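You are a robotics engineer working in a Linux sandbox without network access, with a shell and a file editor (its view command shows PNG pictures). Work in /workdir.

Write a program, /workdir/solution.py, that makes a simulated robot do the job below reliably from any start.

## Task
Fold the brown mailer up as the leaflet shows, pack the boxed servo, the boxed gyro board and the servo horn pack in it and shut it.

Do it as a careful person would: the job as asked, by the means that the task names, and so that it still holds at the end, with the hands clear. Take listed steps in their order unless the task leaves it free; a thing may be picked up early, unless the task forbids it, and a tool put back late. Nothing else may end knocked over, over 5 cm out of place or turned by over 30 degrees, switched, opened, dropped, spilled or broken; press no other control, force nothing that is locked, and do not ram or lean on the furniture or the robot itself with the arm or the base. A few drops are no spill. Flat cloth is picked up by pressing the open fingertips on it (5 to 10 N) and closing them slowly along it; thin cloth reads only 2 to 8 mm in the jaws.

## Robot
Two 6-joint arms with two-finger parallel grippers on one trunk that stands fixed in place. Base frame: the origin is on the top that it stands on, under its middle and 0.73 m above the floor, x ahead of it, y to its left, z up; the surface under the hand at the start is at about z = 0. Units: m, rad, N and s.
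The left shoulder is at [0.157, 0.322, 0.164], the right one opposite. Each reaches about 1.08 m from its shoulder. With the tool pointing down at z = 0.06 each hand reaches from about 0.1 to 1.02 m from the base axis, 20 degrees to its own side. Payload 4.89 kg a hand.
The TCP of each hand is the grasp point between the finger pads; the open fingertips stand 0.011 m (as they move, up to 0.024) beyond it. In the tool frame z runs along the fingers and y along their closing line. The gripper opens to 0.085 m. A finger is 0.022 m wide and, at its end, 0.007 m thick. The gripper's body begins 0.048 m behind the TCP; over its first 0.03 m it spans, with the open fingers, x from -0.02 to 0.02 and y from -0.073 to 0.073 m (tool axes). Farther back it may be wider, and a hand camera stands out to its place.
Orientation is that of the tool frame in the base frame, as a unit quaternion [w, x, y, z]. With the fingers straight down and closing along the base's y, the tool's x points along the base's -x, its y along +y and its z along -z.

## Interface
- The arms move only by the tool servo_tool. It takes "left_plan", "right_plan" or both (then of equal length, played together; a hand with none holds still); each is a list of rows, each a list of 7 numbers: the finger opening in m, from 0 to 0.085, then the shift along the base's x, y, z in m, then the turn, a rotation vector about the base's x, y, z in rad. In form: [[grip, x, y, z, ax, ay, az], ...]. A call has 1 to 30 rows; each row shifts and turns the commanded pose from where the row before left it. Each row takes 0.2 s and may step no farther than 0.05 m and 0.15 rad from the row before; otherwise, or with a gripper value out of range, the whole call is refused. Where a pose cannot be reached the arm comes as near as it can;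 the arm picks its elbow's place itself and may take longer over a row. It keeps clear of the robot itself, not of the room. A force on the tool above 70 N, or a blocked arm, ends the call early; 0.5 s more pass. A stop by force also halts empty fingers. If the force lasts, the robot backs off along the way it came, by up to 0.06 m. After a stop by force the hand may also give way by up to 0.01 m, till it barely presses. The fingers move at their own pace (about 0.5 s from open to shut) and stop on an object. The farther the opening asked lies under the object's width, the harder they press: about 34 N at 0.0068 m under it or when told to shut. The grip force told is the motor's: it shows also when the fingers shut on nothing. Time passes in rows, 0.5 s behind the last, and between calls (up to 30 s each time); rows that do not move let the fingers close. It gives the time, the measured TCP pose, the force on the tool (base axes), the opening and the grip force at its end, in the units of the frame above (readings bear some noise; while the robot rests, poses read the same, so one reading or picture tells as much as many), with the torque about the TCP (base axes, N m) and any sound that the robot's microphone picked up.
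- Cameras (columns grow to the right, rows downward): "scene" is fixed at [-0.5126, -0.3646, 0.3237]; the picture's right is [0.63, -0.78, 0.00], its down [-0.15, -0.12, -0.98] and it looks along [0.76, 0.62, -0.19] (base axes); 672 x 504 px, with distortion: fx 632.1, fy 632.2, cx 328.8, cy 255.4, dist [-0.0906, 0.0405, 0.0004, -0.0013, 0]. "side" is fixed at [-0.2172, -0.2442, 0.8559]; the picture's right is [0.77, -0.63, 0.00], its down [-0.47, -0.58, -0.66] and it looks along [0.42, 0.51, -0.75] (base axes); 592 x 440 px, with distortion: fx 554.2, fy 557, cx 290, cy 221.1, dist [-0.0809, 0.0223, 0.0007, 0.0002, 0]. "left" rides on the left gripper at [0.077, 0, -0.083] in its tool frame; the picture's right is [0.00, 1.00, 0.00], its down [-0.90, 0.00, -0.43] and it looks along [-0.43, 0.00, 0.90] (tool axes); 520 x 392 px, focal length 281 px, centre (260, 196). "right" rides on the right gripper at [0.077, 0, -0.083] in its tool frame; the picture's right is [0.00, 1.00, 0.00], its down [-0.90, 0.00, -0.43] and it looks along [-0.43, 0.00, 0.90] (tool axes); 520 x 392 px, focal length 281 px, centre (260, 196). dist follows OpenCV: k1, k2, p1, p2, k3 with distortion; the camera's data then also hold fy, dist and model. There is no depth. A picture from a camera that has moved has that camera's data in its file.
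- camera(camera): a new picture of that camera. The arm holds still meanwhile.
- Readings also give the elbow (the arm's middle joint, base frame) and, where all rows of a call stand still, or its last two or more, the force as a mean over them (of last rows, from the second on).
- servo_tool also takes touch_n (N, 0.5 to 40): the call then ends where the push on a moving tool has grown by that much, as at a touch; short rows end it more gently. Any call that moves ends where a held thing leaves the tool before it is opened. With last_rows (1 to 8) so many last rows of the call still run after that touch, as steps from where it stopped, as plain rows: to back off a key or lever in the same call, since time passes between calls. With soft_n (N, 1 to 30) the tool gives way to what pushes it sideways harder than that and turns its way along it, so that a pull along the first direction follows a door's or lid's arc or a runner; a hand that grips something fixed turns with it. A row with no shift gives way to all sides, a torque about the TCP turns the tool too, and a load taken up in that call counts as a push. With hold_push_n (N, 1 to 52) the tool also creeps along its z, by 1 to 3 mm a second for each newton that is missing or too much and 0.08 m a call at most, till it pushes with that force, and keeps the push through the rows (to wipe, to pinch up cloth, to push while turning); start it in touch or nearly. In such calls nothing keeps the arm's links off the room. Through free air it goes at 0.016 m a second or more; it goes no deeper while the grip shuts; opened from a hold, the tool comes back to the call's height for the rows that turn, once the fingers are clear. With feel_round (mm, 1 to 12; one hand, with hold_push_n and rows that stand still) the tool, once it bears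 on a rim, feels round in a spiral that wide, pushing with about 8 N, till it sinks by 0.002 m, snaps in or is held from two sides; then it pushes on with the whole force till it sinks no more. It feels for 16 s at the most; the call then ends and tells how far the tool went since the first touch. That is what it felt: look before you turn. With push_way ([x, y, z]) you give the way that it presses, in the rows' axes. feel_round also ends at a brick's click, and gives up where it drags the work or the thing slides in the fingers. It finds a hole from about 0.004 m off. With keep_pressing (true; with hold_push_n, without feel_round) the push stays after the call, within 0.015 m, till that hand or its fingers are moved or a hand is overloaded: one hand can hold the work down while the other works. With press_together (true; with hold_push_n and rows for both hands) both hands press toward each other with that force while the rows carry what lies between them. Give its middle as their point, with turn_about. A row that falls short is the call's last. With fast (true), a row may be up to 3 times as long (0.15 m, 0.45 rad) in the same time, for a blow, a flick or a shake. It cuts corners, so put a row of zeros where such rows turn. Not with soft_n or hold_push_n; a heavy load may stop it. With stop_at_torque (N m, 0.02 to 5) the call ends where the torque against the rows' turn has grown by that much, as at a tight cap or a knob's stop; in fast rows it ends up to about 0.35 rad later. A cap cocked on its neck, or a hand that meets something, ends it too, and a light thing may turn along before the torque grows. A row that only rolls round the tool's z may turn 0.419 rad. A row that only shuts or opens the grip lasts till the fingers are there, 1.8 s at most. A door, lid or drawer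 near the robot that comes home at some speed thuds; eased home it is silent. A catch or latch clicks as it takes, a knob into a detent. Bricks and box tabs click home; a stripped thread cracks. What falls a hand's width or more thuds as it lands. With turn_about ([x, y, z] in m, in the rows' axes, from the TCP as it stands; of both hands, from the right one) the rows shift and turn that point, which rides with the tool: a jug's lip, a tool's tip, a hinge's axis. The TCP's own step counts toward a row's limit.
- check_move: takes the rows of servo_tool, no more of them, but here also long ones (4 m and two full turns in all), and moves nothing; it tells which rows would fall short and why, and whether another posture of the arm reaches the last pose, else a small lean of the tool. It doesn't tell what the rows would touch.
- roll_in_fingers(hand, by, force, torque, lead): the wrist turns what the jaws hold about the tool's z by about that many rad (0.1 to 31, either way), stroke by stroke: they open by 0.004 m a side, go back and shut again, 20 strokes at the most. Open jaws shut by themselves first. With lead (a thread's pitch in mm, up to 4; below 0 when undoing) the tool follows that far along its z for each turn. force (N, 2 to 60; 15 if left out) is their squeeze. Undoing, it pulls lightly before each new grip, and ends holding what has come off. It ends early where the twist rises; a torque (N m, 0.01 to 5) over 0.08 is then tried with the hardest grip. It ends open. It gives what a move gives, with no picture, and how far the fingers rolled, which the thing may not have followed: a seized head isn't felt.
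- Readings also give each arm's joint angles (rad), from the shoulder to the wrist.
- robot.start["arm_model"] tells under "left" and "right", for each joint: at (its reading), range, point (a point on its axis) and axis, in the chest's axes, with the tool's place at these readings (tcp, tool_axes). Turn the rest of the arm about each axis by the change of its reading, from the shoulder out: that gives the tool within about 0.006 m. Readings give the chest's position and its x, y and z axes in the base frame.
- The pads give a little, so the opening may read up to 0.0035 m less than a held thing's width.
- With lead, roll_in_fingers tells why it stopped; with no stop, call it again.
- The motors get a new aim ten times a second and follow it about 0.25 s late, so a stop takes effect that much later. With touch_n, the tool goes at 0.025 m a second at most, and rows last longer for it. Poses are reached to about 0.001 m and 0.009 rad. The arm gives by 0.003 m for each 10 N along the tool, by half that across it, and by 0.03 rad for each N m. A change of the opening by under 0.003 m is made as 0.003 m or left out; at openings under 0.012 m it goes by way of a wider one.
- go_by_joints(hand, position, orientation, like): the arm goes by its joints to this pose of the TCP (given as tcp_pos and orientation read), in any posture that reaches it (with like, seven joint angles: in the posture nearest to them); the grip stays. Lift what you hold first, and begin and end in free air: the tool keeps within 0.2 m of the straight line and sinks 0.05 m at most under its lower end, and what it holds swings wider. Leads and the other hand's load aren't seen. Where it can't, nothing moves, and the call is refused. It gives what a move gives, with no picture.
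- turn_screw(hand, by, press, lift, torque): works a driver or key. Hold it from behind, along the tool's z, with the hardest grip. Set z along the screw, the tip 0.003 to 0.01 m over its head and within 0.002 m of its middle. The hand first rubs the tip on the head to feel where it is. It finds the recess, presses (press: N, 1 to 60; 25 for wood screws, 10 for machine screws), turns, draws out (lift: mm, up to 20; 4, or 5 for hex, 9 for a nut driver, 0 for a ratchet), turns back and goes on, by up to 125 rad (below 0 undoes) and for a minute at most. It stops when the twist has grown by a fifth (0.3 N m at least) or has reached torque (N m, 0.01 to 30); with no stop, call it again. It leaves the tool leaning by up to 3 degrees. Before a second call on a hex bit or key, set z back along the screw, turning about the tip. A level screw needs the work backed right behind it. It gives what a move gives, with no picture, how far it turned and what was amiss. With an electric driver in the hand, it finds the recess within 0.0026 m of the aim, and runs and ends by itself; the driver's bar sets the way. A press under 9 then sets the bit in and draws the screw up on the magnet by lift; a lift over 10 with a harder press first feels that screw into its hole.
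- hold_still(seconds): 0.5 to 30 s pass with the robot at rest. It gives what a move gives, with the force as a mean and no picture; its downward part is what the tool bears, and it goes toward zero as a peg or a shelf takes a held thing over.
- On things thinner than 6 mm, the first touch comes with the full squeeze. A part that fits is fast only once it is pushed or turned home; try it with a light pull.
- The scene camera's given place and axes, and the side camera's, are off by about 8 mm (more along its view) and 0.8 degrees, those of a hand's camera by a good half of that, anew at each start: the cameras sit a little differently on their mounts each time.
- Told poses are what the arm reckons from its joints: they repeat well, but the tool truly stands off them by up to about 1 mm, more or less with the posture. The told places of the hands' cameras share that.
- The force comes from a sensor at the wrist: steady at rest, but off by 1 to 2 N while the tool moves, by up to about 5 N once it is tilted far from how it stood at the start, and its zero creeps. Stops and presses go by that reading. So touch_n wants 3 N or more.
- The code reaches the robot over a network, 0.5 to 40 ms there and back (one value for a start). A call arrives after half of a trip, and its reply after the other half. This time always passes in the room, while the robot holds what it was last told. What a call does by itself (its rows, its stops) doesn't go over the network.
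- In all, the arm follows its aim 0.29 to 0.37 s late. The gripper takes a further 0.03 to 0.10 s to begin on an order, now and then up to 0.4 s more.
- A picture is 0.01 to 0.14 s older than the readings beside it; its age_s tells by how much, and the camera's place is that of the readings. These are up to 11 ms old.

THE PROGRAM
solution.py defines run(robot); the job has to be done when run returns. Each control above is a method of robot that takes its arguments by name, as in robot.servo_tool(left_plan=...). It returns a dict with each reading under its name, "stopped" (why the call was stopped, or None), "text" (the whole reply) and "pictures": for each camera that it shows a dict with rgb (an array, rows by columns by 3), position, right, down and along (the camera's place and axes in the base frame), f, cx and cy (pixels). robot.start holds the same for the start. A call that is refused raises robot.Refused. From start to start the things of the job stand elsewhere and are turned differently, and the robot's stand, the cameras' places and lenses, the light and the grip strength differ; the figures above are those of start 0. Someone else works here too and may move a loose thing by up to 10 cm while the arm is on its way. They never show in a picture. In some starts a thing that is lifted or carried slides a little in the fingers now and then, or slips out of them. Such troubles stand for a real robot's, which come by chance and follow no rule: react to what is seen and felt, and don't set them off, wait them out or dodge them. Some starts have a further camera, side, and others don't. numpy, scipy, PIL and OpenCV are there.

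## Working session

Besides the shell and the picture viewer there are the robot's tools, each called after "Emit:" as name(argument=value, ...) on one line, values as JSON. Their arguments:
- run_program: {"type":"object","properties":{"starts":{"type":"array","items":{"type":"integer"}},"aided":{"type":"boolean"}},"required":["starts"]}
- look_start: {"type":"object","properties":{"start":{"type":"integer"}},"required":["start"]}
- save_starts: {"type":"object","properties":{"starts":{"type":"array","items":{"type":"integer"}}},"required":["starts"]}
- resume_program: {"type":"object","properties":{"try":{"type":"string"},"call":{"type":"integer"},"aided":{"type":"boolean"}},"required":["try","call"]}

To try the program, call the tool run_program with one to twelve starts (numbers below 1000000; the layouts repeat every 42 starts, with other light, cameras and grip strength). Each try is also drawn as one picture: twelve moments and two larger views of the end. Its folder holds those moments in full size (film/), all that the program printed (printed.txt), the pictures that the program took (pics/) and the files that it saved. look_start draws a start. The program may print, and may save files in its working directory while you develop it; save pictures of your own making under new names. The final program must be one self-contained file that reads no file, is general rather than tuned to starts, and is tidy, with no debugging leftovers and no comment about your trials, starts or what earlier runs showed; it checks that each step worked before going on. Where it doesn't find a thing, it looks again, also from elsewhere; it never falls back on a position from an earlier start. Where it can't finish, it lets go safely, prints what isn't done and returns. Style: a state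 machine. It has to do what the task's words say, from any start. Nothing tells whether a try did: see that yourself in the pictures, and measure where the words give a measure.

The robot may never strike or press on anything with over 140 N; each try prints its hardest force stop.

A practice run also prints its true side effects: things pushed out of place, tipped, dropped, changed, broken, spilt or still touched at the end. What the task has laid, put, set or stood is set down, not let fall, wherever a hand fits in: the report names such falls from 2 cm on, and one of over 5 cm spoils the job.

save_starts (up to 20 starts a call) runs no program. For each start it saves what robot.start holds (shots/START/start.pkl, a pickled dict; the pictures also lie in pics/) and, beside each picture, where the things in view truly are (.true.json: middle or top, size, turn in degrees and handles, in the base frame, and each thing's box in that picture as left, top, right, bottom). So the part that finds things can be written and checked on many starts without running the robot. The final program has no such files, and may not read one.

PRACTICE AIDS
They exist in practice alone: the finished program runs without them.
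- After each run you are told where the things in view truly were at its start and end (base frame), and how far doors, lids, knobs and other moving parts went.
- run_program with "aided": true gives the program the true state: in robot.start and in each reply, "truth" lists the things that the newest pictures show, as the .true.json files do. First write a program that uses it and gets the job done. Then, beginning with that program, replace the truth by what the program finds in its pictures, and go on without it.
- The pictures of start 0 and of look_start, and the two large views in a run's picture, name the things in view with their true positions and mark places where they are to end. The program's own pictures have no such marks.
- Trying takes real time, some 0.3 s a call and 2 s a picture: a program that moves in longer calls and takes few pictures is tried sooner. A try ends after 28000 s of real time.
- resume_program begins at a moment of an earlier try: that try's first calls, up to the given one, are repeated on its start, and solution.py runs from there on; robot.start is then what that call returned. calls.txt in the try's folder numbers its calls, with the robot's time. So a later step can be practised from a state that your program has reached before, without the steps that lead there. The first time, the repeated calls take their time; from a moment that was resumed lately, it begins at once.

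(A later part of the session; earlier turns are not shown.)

```bash
cd /workdir && ls -la parts exp && wc -l parts/*.py && cat mk.sh && cat parts/p1_geometry.py
```

```text
exp:
total 152
drwxr-xr-x  2 agent agent 4096 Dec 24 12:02 .
drwxr-xr-x 10 agent agent 4096 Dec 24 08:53 ..
-rw-r--r--  1 agent agent  847 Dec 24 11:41 c2.py
-rw-r--r--  1 agent agent 1361 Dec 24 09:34 chk.py
-rw-r--r--  1 agent agent 7134 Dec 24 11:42 dev.py
-rw-r--r--  1 agent agent  681 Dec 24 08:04 e1.py
-rw-r--r--  1 agent agent 1292 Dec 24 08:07 e2.py
-rw-r--r--  1 agent agent 1505 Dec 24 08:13 e3.py
-rw-r--r--  1 agent agent 1611 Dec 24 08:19 e4.py
-rw-r--r--  1 agent agent 1435 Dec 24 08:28 e5.py
-rw-r--r--  1 agent agent 2009 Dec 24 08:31 e6.py
-rw-r--r--  1 agent agent 1120 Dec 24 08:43 e7.py
-rw-r--r--  1 agent agent  715 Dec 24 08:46 e8.py
-rw-r--r--  1 agent agent 3865 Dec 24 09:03 f1.py
-rw-r--r--  1 agent agent 2242 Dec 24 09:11 f2.py
-rw-r--r--  1 agent agent 1083 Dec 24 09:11 f3.py
-rw-r--r--  1 agent agent 2983 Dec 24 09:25 f4.py
-rw-r--r--  1 agent agent 1294 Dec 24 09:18 f9.py
-rw-r--r--  1 agent agent 3695 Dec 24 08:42 fitcol.py
-rw-r--r--  1 agent agent 1323 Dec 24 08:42 fitpole.py
-rw-r--r--  1 agent agent 2482 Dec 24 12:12 fm.py
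-rw-r--r--  1 agent agent  467 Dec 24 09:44 g1.py
-rw-r--r--  1 agent agent 1236 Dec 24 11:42 g2.py
-rw-r--r--  1 agent agent 1744 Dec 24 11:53 h1.py
-rw-r--r--  1 agent agent 2271 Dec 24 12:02 h2.py
-rw-r--r--  1 agent agent 1578 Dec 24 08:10 kin.py
-rw-r--r--  1 agent agent  840 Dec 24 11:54 ld.py
-rw-r--r--  1 agent agent  495 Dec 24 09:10 leaf.py
-rw-r--r--  1 agent agent 3366 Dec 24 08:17 lib0.py
-rw-r--r--  1 agent agent 1399 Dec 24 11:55 r1.py
-rw-r--r--  1 agent agent  888 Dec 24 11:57 r2.py
-rw-r--r--  1 agent agent 1780 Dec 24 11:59 r3.py
-rw-r--r--  1 agent agent  802 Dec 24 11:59 r4.py
-rw-r--r--  1 agent agent 1758 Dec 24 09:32 s1.py
-rw-r--r--  1 agent agent 3054 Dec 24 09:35 st.py
-rw-r--r--  1 agent agent  852 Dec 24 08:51 t1.py
-rw-r--r--  1 agent agent 1671 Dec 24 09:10 t2.py

parts:
total 80
drwxr-xr-x  2 agent agent  4096 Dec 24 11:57 .
drwxr-xr-x 10 agent agent  4096 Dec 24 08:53 ..
-rw-r--r--  1 agent agent  6322 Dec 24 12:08 p1_geometry.py
-rw-r--r--  1 agent agent 14565 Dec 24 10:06 p2_arms.py
-rw-r--r--  1 agent agent 17528 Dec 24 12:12 p3_strokes.py
-rw-r--r--  1 agent agent  3060 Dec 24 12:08 p4_fit.py
-rw-r--r--  1 agent agent  4200 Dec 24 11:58 p5_pictures.py
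-rw-r--r--  1 agent agent  6400 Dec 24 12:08 p6_room.py
-rw-r--r--  1 agent agent  6612 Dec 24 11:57 p7_find.py
  176 parts/p1_geometry.py
  338 parts/p2_arms.py
  374 parts/p3_strokes.py
   75 parts/p4_fit.py
   89 parts/p5_pictures.py
  129 parts/p6_room.py
  125 parts/p7_find.py
 1306 total
#!/bin/bash
cd /workdir; cat parts/p[1-9]_*.py "$@" > solution.py; python3 -m py_compile solution.py
"""Fold a mailer, pack three boxed parts in it and shut it, with two arms.

Lengths are in metres in the base frame. Places on the mailer are in millimetres in its own
frame: X to its right, Y toward the lid, Z up, from the middle of its base.
"""
from collections import namedtuple
from functools import cached_property, lru_cache

import cv2
import numpy as np
from scipy.optimize import least_squares
from scipy.spatial import cKDTree
from scipy.spatial.distance import cdist
from scipy.spatial.transform import Rotation

MM = 0.001
DEG = np.pi / 180
UP = np.array([0.0, 0.0, 1.0])
HANDS = ("left", "right")
FAR_AWAY = np.array([[9.0, 9.0, 9.0]])


class Trouble(Exception):
    """A step did not work."""


# ---------------------------------------------------------------- geometry

def unit(v):
    v = np.asarray(v, float)
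    return v / np.linalg.norm(v)


def turn(rotvec):
    return cv2.Rodrigues(np.asarray(rotvec, float))[0]


def turn_between(first, second):
    return Rotation.from_matrix(second @ first.T).as_rotvec()


def wrap(angle):
    return (angle + np.pi) % (2 * np.pi) - np.pi


def heading(angle):
    return np.array([np.cos(angle), np.sin(angle), 0.0])


def other(hand):
    return "left" if hand == "right" else "right"


def tool_axes(camera_side, lean=0.0, toward=0.0):
    """Fingers down with the camera toward one heading, then the wrist leant toward another."""
    x = heading(camera_side)
    upright = np.column_stack([x, np.cross(-UP, x), -UP])
    return turn(lean * heading(toward + np.pi / 2)) @ upright


def dots(a, b, step):
    count = max(2, int(np.ceil(np.linalg.norm(np.subtract(b, a)) / step)) + 1)
    return np.linspace(a, b, count)


def fill_outline(outline, step):
    """Points along the rim of a polygon and on a grid within it."""
    outline = np.asarray(outline, np.float32)
    rim = [dots(a, b, step)[:-1] for a, b in zip(outline, np.roll(outline, -1, 0))]
    low, high = outline.min(0), outline.max(0)
    grid = [(x, y) for x in np.arange(low[0], high[0], step) for y in np.arange(low[1], high[1], step)
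            if cv2.pointPolygonTest(outline, (float(x), float(y)), True) > step / 2]
    return np.vstack(rim + [np.reshape(grid, (-1, 2))])


# ---------------------------------------------------------------- the mailer

CARD = 3.0
WALL_Y = 56.5
EAR_X = 90.0
SIDE_X = 93.2
TOP_X = 156.3
INNER_X = 163.1
LID_Y = 119.6
WING_X = 82.0
FLAP_Y = 229.1
FRONT_EDGE = -118.5
FLAP_EDGE = 285.0
SIDE_EDGE = 222.0


def mirrored(half):
    return half + [(-x, y) for x, y in reversed(half)]


def panel_table():
    """Each panel's parent, a point of its crease, the way it extends and its flat outline."""
    table = {
        "base": (None, (0, 0), (0, 0), mirrored([(SIDE_X, -WALL_Y), (SIDE_X, WALL_Y)])),
        "front": ("base", (0, -WALL_Y), (0, -1),
                  mirrored([(3, -109), (8, -112.5), (10, FRONT_EDGE), (EAR_X, FRONT_EDGE), (EAR_X, -WALL_Y)])),
        "back": ("base", (0, WALL_Y), (0, 1), mirrored([(EAR_X, WALL_Y), (EAR_X, LID_Y)])),
        "lid": ("back", (0, LID_Y), (0, 1), mirrored([(WING_X, LID_Y), (WING_X, FLAP_Y)])),
        "flap": ("lid", (0, FLAP_Y), (0, 1),
                 mirrored([(77, FLAP_Y), (77, 265), (75, 274), (68, 282), (57, FLAP_EDGE)])),
    }
    ear = [(EAR_X, 59), (137, 59), (140, 62), (140, 102), (117, 115), (EAR_X, 117)]
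    wing = [(WING_X, 120.5), (100, 126), (113, 136), (125, 150), (135, 166), (135, 203), (WING_X, 222)]
    for side, s in (("left", -1), ("right", 1)):
        for name, parent, crease, outline in (
                ("front ear", "front", EAR_X, [(x, -y) for x, y in ear]),
                ("back ear", "back", EAR_X, ear),
                ("wing", "lid", WING_X, wing),
                ("outer", "base", SIDE_X, [(SIDE_X, -57.5), (TOP_X, -57.5), (TOP_X, 57.5), (SIDE_X, 57.5)]),
                ("top", side + " outer", TOP_X, [(TOP_X, -53.5), (INNER_X, -53.5), (INNER_X, 53.5), (TOP_X, 53.5)]),
                ("inner", side + " top", INNER_X, [(INNER_X, -53.5), (SIDE_EDGE, -51), (SIDE_EDGE, 51), (INNER_X, 53.5)])):
            table[f"{side} {name}"] = (parent, (s * crease, 0), (s, 0), [(s * x, y) for x, y in outline])
    return table


PANELS = panel_table()
PANEL_DOTS = {name: fill_outline(panel[3], 10.0) for name, panel in PANELS.items()}
SIDES = {"left": -1, "right": 1}


def panel_frames(folds):
    """For fold angles in degrees, the turn and shift that take each panel from flat to its place."""
    frames = {}
    for name, (parent, crease, way, _) in PANELS.items():
        if parent is None:
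            frames[name] = (np.eye(3), np.zeros(3))
            continue
        pivot = np.array([*crease, CARD / 2])
        fold = turn(np.array([way[1], -way[0], 0.0]) * folds.get(name, 0.0) * DEG)
        axes, shift = frames[parent]
        frames[name] = (axes @ fold, axes @ (pivot - fold @ pivot) + shift)
    return frames


def on_panel(folds, name, flat_point):
    axes, shift = panel_frames(folds)[name]
    return axes @ np.asarray(flat_point, float) + shift


class Mailer:
    """Where the mailer lies and how far each crease is folded."""

    def __init__(self, centre, yaw, folds=None):
        self.centre = np.array([centre[0], centre[1], 0.0])
        self.yaw = float(yaw)
        self.folds = dict(folds or {})

    @cached_property
    def axes(self):
        return turn(self.yaw * UP)

    def world(self, points):
        return self.centre + np.asarray(points, float) @ self.axes.T * MM

    def local(self, points):
        return (np.asarray(points, float) - self.centre) @ self.axes / MM

    def place(self, pose):
        """A pose of the mailer's own frame, in the base frame."""
        axes = self.axes
        return self.centre + axes @ pose[0], axes @ pose[1]

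    def tool(self, camera_side, lean=0.0, toward=0.0):
        """Tool axes from headings and a lean in degrees, in the mailer's frame."""
        return tool_axes(self.yaw + camera_side * DEG, lean * DEG, self.yaw + toward * DEG)

    def cloud(self, without=(), **folds):
        frames = panel_frames({**self.folds, **folds})
        parts = [np.column_stack([flat, np.full(len(flat), CARD / 2)]) @ frames[name][0].T + frames[name][1]
                 for name, flat in PANEL_DOTS.items() if name not in without]
        return self.world(np.vstack(parts))
```

```bash
cd /workdir && cat parts/p2_arms.py
```

```text
# ---------------------------------------------------------------- the arms' build

SHOULDER = np.array([0.06, -0.42, 0.164])
MIRROR = np.diag([1.0, -1.0, 1.0])
UPPER_ARM, FOREARM, WRIST_SIDE, WRIST_LINK, TOOL_LENGTH = 0.425, 0.392, 0.134, 0.1, 0.242
JOINT_LOW = np.array([-2.9, -1.55, 0.2, -1.05, 0.3, -2.98])
JOINT_HIGH = np.array([2.9, 1.85, 2.8, 4.65, 2.84, 2.98])
CAMERA_PLACE = np.array([0.077, 0.0, -0.083])
CAMERA_AXES = np.column_stack([[0, 1, 0], unit([-0.9026, 0, -0.4305]), unit([-0.4305, 0, 0.9026])])
WIDE_OPEN = 0.085


def foot_of(hand):
    return SHOULDER * [1, -1 if hand == "left" else 1, 0]


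def tip_length(opening):
    """How far the fingertips stand beyond the TCP."""
    return np.sqrt(0.0575 ** 2 - (opening / 2 - 0.0057) ** 2) - 0.033


def tip_pose(tip, axes, opening=0.0):
    """The TCP pose that puts the middle between the fingertips at tip."""
    return np.asarray(tip) - axes[:, 2] * tip_length(opening), axes


def solve_joints(hand, pose):
    """Joint angles for a TCP pose with the elbow up, or None."""
    place, axes = pose
    if hand == "left":
        place, axes = MIRROR @ place, MIRROR @ axes @ MIRROR
    z = axes[:, 2]
    wrist = place - TOOL_LENGTH * z - SHOULDER
    reach = np.hypot(wrist[0], wrist[1])
    if reach < WRIST_SIDE + 0.03:
        return None
    pan = wrap(np.arctan2(wrist[1], wrist[0]) - np.arcsin(WRIST_SIDE / reach))
    ahead, aside = heading(pan), heading(pan + np.pi / 2)
    bend = np.arccos(np.clip(z @ aside, -0.999, 0.999))
    link = np.cross(z, aside) / np.sin(bend)
    end = wrist - WRIST_LINK * link
    out, high = end @ ahead, end[2]
    cosine = (out ** 2 + high ** 2 - UPPER_ARM ** 2 - FOREARM ** 2) / (2 * UPPER_ARM * FOREARM)
    if abs(cosine) > 1:
        return None
    elbow = np.arccos(cosine)
    lift = np.arctan2(out, high) - np.arctan2(FOREARM * np.sin(elbow), UPPER_ARM + FOREARM * cosine)
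    pitch = (lift + elbow - np.arctan2(-link[2], link @ ahead) + 1.335) % (2 * np.pi) - 1.335
    roll = np.arctan2(np.cross(axes[:, 0], link) @ z, -link @ axes[:, 0])
    joints = np.array([pan, lift, elbow, pitch, bend, roll])
    return joints if np.all((joints > JOINT_LOW) & (joints < JOINT_HIGH)) else None


def skeleton(hand, joints):
    """The TCP pose, and the rows shoulder, sideways axis, elbow, forearm's end, wrist centre."""
    pan, lift, elbow, pitch, bend, roll = joints
    ahead, aside = heading(pan), heading(pan + np.pi / 2)

    def raised(angle):
        return np.sin(angle) * ahead + np.cos(angle) * UP

    middle = SHOULDER + UPPER_ARM * raised(lift)
    end = middle + FOREARM * raised(lift + elbow)
    link = raised(lift + elbow - pitch + np.pi / 2)
    across = raised(lift + elbow - pitch + np.pi)
    wrist = end + WRIST_SIDE * aside + WRIST_LINK * link
    z = np.cos(bend) * aside + np.sin(bend) * across
    normal = np.sin(bend) * aside - np.cos(bend) * across
    x = -np.cos(roll) * link + np.sin(roll) * normal
    y = np.sin(roll) * link + np.cos(roll) * normal
    place, axes = wrist + TOOL_LENGTH * z, np.column_stack([x, y, z])
    bones = np.array([SHOULDER, aside, middle, end, wrist])
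    if hand == "left":
        return (MIRROR @ place, MIRROR @ axes @ MIRROR), bones @ MIRROR
    return (place, axes), bones


def balls(a, b, radius, step):
    centres = dots(a, b, step)
    return np.column_stack([centres, np.full(len(centres), radius)])


@lru_cache(maxsize=None)
def hand_balls(opening_mm):
    """The gripper and its camera as balls (x, y, z, radius) in the tool frame."""
    half, tip = opening_mm * MM / 2, tip_length(opening_mm * MM)
    swing = 0.699 - np.arcsin((half - 0.0057) / 0.0575)
    crank = (0.0306 + 0.0317 * np.cos(swing - 0.119), -0.0835 + 0.0317 * np.sin(swing - 0.119))
    knuckle = (half + 0.0255, tip - 0.051)
    parts = [balls((0, 0, -0.138), (0, 0, -0.102), 0.0385, 0.018),
             balls((0.083, -0.011, -0.093), (0.083, 0.011, -0.093), 0.018, 0.011),
             balls((0.05, 0, -0.1), (0.05, 0, -0.12), 0.018, 0.02)]
    parts += [balls((-0.042, y, -0.09), (-0.042, y, -0.11), 0.015, 0.02) for y in (-0.01, 0.01)]
    for x, a, b, radius in (
            (0.007, (half + 0.0035, tip - 0.004), (half + 0.0035, tip - 0.036), 0.004),
            (0.006, (half + 0.006, tip - 0.036), knuckle, 0.007),
            (0.006, knuckle, crank, 0.007),
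            (0.006, crank, (0.0306, -0.0835), 0.008),
            (0.012, (0.0132, -0.0775), (half + 0.0065, tip - 0.0445), 0.0075)):
        parts += [balls((u * x, v * a[0], a[1]), (u * x, v * b[0], b[1]), radius, 0.011)
                  for u in (-1, 1) for v in (-1, 1)]
    return np.vstack(parts)


def place_hand(pose, opening):
    shape = hand_balls(round(opening / MM))
    return np.column_stack([pose[0] + shape[:, :3] @ pose[1].T, shape[:, 3]])


def spread(a, b, radius, count):
    share = np.linspace(0, 1, count)[:, None]
    return np.hstack([a + share * (b - a), np.full((count, 1), radius)])


class Body:
    """One arm in one posture, as groups of balls."""

    def __init__(self, hand, joints, opening):
        pose, (shoulder, aside, middle, end, wrist) = skeleton(hand, joints)
        z = pose[1][:, 2]
        self.upper = np.vstack([spread(shoulder - 0.1 * UP, shoulder + 0.02 * UP, 0.061, 5),
                                spread(shoulder + 0.038 * aside, shoulder + 0.158 * aside, 0.061, 5),
                                spread(shoulder + 0.138 * aside, middle + 0.138 * aside, 0.052, 14)])
        self.fore = np.vstack([spread(middle + 0.027 * aside, middle + 0.147 * aside, 0.056, 5),
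                               spread(middle + 0.007 * aside, end + 0.007 * aside, 0.041, 14)])
        self.wrist = np.vstack([spread(end - 0.013 * aside, end + WRIST_SIDE * aside, 0.041, 7),
                                spread(end + WRIST_SIDE * aside, wrist, 0.041, 5),
                                spread(wrist - 0.02 * z, wrist + 0.1 * z, 0.041, 6)])
        self.hand = place_hand(pose, opening)
        self.links = np.vstack([self.fore, self.wrist])
        self.moving = np.vstack([self.links, self.hand])
        self.whole = np.vstack([self.upper, self.moving])

    def gaps(self):
        """The room to itself, the pole, the table and the walls, beyond the margins to keep."""
        flat, radii = self.whole[:, :2], self.whole[:, 3:]
        return {
            "itself": min(gap(np.vstack([self.wrist, self.hand]), self.upper) - 0.04, gap(self.hand, self.fore) - 0.02),
            "pole": gap(self.moving, POLE) - 0.008,
            "table": (self.links[:, 2] - self.links[:, 3]).min() - 0.02,
            "room": min((flat - radii - ROOM_LOW).min(), (ROOM_HIGH - flat - radii).min()),
        }

    def gaps_to(self, near):
        return {
            "arm": min(gap(self.whole, near.upper) - 0.04, gap(self.upper, near.moving) - 0.04,
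                       gap(self.moving, near.links) - 0.025, gap(self.links, near.hand) - 0.025),
            "hand": gap(self.hand, near.hand) - 0.008,
        }


def gap(a, b):
    return (cdist(a[:, :3], b[:, :3]) - a[:, 3:] - b[:, 3]).min()


def clearance(tree, shape):
    """The room between balls and a tree of points."""
    return min(1.0, (tree.query(shape[:, :3], distance_upper_bound=0.15)[0] - shape[:, 3]).min())


POLE = np.vstack([balls((0, 0, 0.01), (0, 0, 0.065), 0.056, 0.02), balls((0, 0, 0.1), (-0.167, 0, 0.8), 0.028, 0.02)])
ROOM_LOW, ROOM_HIGH = np.array([-0.33, -0.92]), np.array([0.67, 0.8])


class Surroundings:
    """Tells how much room a travelling arm has, beyond the margins that it should keep."""

    def __init__(self, hand, opening, neighbour, cloud, margin):
        self.hand, self.opening, self.neighbour, self.margin = hand, opening, neighbour, margin
        self.tree = cKDTree(cloud)

    def gaps(self, joints):
        body = Body(self.hand, joints, self.opening)
        return {**body.gaps(), **body.gaps_to(self.neighbour),
                "low": (body.hand[:, 2] - body.hand[:, 3]).min() - self.margin,
                "things": clearance(self.tree, body.whole) - self.margin}

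    def room(self, joints, ignore=()):
        if joints is None:
            return -1.0
        return min(value for name, value in self.gaps(joints).items() if name not in ignore)

    def room_at(self, pose, ignore=()):
        return self.room(solve_joints(self.hand, pose), ignore)


JOINT_WEIGHT = np.array([0.7, 0.7, 0.55, 0.3, 0.28, 0.1])


def joint_distance(a, b):
    return np.linalg.norm((b - a) * JOINT_WEIGHT, axis=-1)


def joint_line(a, b, step):
    return np.linspace(a, b, int(joint_distance(a, b) / step) + 2)


def plan_path(space, start, goal, rounds=1500):
    """Postures that lead from start to goal through free space (two trees grown together), or None."""
    rng = np.random.default_rng(1)
    allowed = {name: min(0.0, value - 0.001, space.gaps(goal)[name] - 0.001) for name, value in space.gaps(start).items()}

    def clear(joints):
        return all(value >= allowed[name] for name, value in space.gaps(joints).items())

    def free(a, b):
        return all(clear(joints) for joints in rng.permutation(joint_line(a, b, 0.012)[1:]))

    def grow(tree, aim, far):
        nearest = int(np.argmin(joint_distance(np.array([node for node, _ in tree]), aim)))
        node = tree[nearest][0]
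        share = min(1.0, far / max(joint_distance(node, aim), 1e-6))
        new = node + share * (aim - node)
        if not free(node, new):
            return None
        tree.append((new, nearest))
        return new

    def branch(tree):
        nodes, index = [], len(tree) - 1
        while index is not None:
            node, index = tree[index]
            nodes.append(node)
        return nodes

    if free(start, goal):
        return [start, goal]
    slack = np.array([0.4, 0.6, 0.6, 0.6, 0.5, 0.6])
    low = np.maximum(np.minimum(start, goal) - slack, JOINT_LOW)
    high = np.minimum(np.maximum(start, goal) + slack, JOINT_HIGH)
    trees = [[(start, None)], [(goal, None)]]
    for count in range(rounds):
        new = grow(trees[count % 2], rng.uniform(low, high), 0.15)
        if new is not None and grow(trees[1 - count % 2], new, np.inf) is not None:
            path = branch(trees[0])[::-1] + branch(trees[1])[1:]
            break
    else:
        return None
    path = [path[0]] + [joints for a, b in zip(path, path[1:]) for joints in joint_line(a, b, 0.06)[1:]]
    short = [start]
    while len(path) > 1:
        skip = next(k for k in range(len(path) - 1, 0, -1) if k == 1 or free(path[0], path[k]))
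        path = path[skip:]
        short.append(path[0])
    return short


# ---------------------------------------------------------------- driving the arms

class Arms:
    """Moves the hands and keeps the newest readings."""

    def __init__(self, robot):
        self.robot = robot
        self.reading = robot.start
        self.grip = {hand: WIDE_OPEN for hand in HANDS}
        self.aim = {hand: self.pose(hand) for hand in HANDS}

    def pose(self, hand):
        w, x, y, z = self.reading[hand + "_orientation"]
        return np.array(self.reading[hand + "_tcp_pos"]), Rotation.from_quat([x, y, z, w]).as_matrix()

    def opening(self, hand):
        return float(np.clip(self.reading[hand + "_opening"], 0.0, WIDE_OPEN))

    def tip(self, hand):
        place, axes = self.pose(hand)
        return place + axes[:, 2] * tip_length(self.opening(hand))

    def force(self, hand):
        return np.array(self.reading[hand + "_wrist_force"])

    def joints(self, hand):
        return np.delete(self.reading[hand + "_joint angles"], 2)

    def body(self, hand):
        return Body(hand, self.joints(hand), self.opening(hand))

    def play(self, hand, rows, **options):
        """Runs rows of (opening, shift, turn); tells whether they ran without a stop."""
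        plan = [[float(opening), *map(float, shift), *map(float, rotvec)] for opening, shift, rotvec in rows]
        for first in range(0, len(plan), 30):
            self.reading = self.robot.servo_tool(**{hand + "_plan": plan[first:first + 30]}, **options)
            if self.reading["stopped"] or options:
                self.aim[hand] = self.pose(hand)
            if self.reading["stopped"]:
                return False
        return True

    def follow(self, hand, poses, step=0.02, openings=None, **options):
        """Goes through the poses in straight rows of at most this step."""
        rows, (place, axes) = [], self.aim[hand]
        for index, pose in enumerate(poses):
            if openings is not None:
                self.grip[hand] = openings[index]
            shift, rotvec = pose[0] - place, turn_between(axes, pose[1])
            count = int(max(np.linalg.norm(shift) / step, np.linalg.norm(rotvec) / min(0.14, 12 * step))) + 1
            rows += [(self.grip[hand], shift / count, rotvec / count)] * count
            place, axes = self.aim[hand] = pose
        return self.play(hand, rows, **options)

    def shift(self, hand, by, step=0.02, **options):
        place, axes = self.aim[hand]
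        return self.follow(hand, [(place + by, axes)], step, **options)

    def stand(self, hand, rows=2, **options):
        return self.play(hand, [(self.grip[hand], np.zeros(3), np.zeros(3))] * rows, **options)

    def set_grip(self, hand, opening, rows=2):
        if abs(opening - self.grip[hand]) > 1e-4:
            self.grip[hand] = opening
            self.stand(hand, rows)

    def miss(self, hand, pose):
        place, axes = self.pose(hand)
        return np.linalg.norm(place - pose[0]) + 0.1 * np.linalg.norm(turn_between(axes, pose[1]))

    def wait(self, seconds):
        self.reading = self.robot.hold_still(seconds=float(seconds))

    def travel(self, hand, pose, cloud, margin=0.015):
        """Goes to a pose along a planned way through free space."""
        goal = solve_joints(hand, pose)
        space = Surroundings(hand, self.opening(hand), self.body(other(hand)), cloud, margin)
        for _ in range(3):
            path = None if goal is None else plan_path(space, self.joints(hand), goal)
            if path is None:
                raise Trouble(f"no free way for the {hand} hand")
            poses, self.aim[hand] = [], self.pose(hand)
            for a, b in zip(path, path[1:]):
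                poses += [skeleton(hand, joints)[0] for joints in joint_line(a, b, 0.03)[1:]]
                poses.append(poses[-1])
            self.follow(hand, poses[:-1], 0.045)
            if self.miss(hand, pose) < 0.006:
                return
        raise Trouble(f"the {hand} hand did not get to its place")
```

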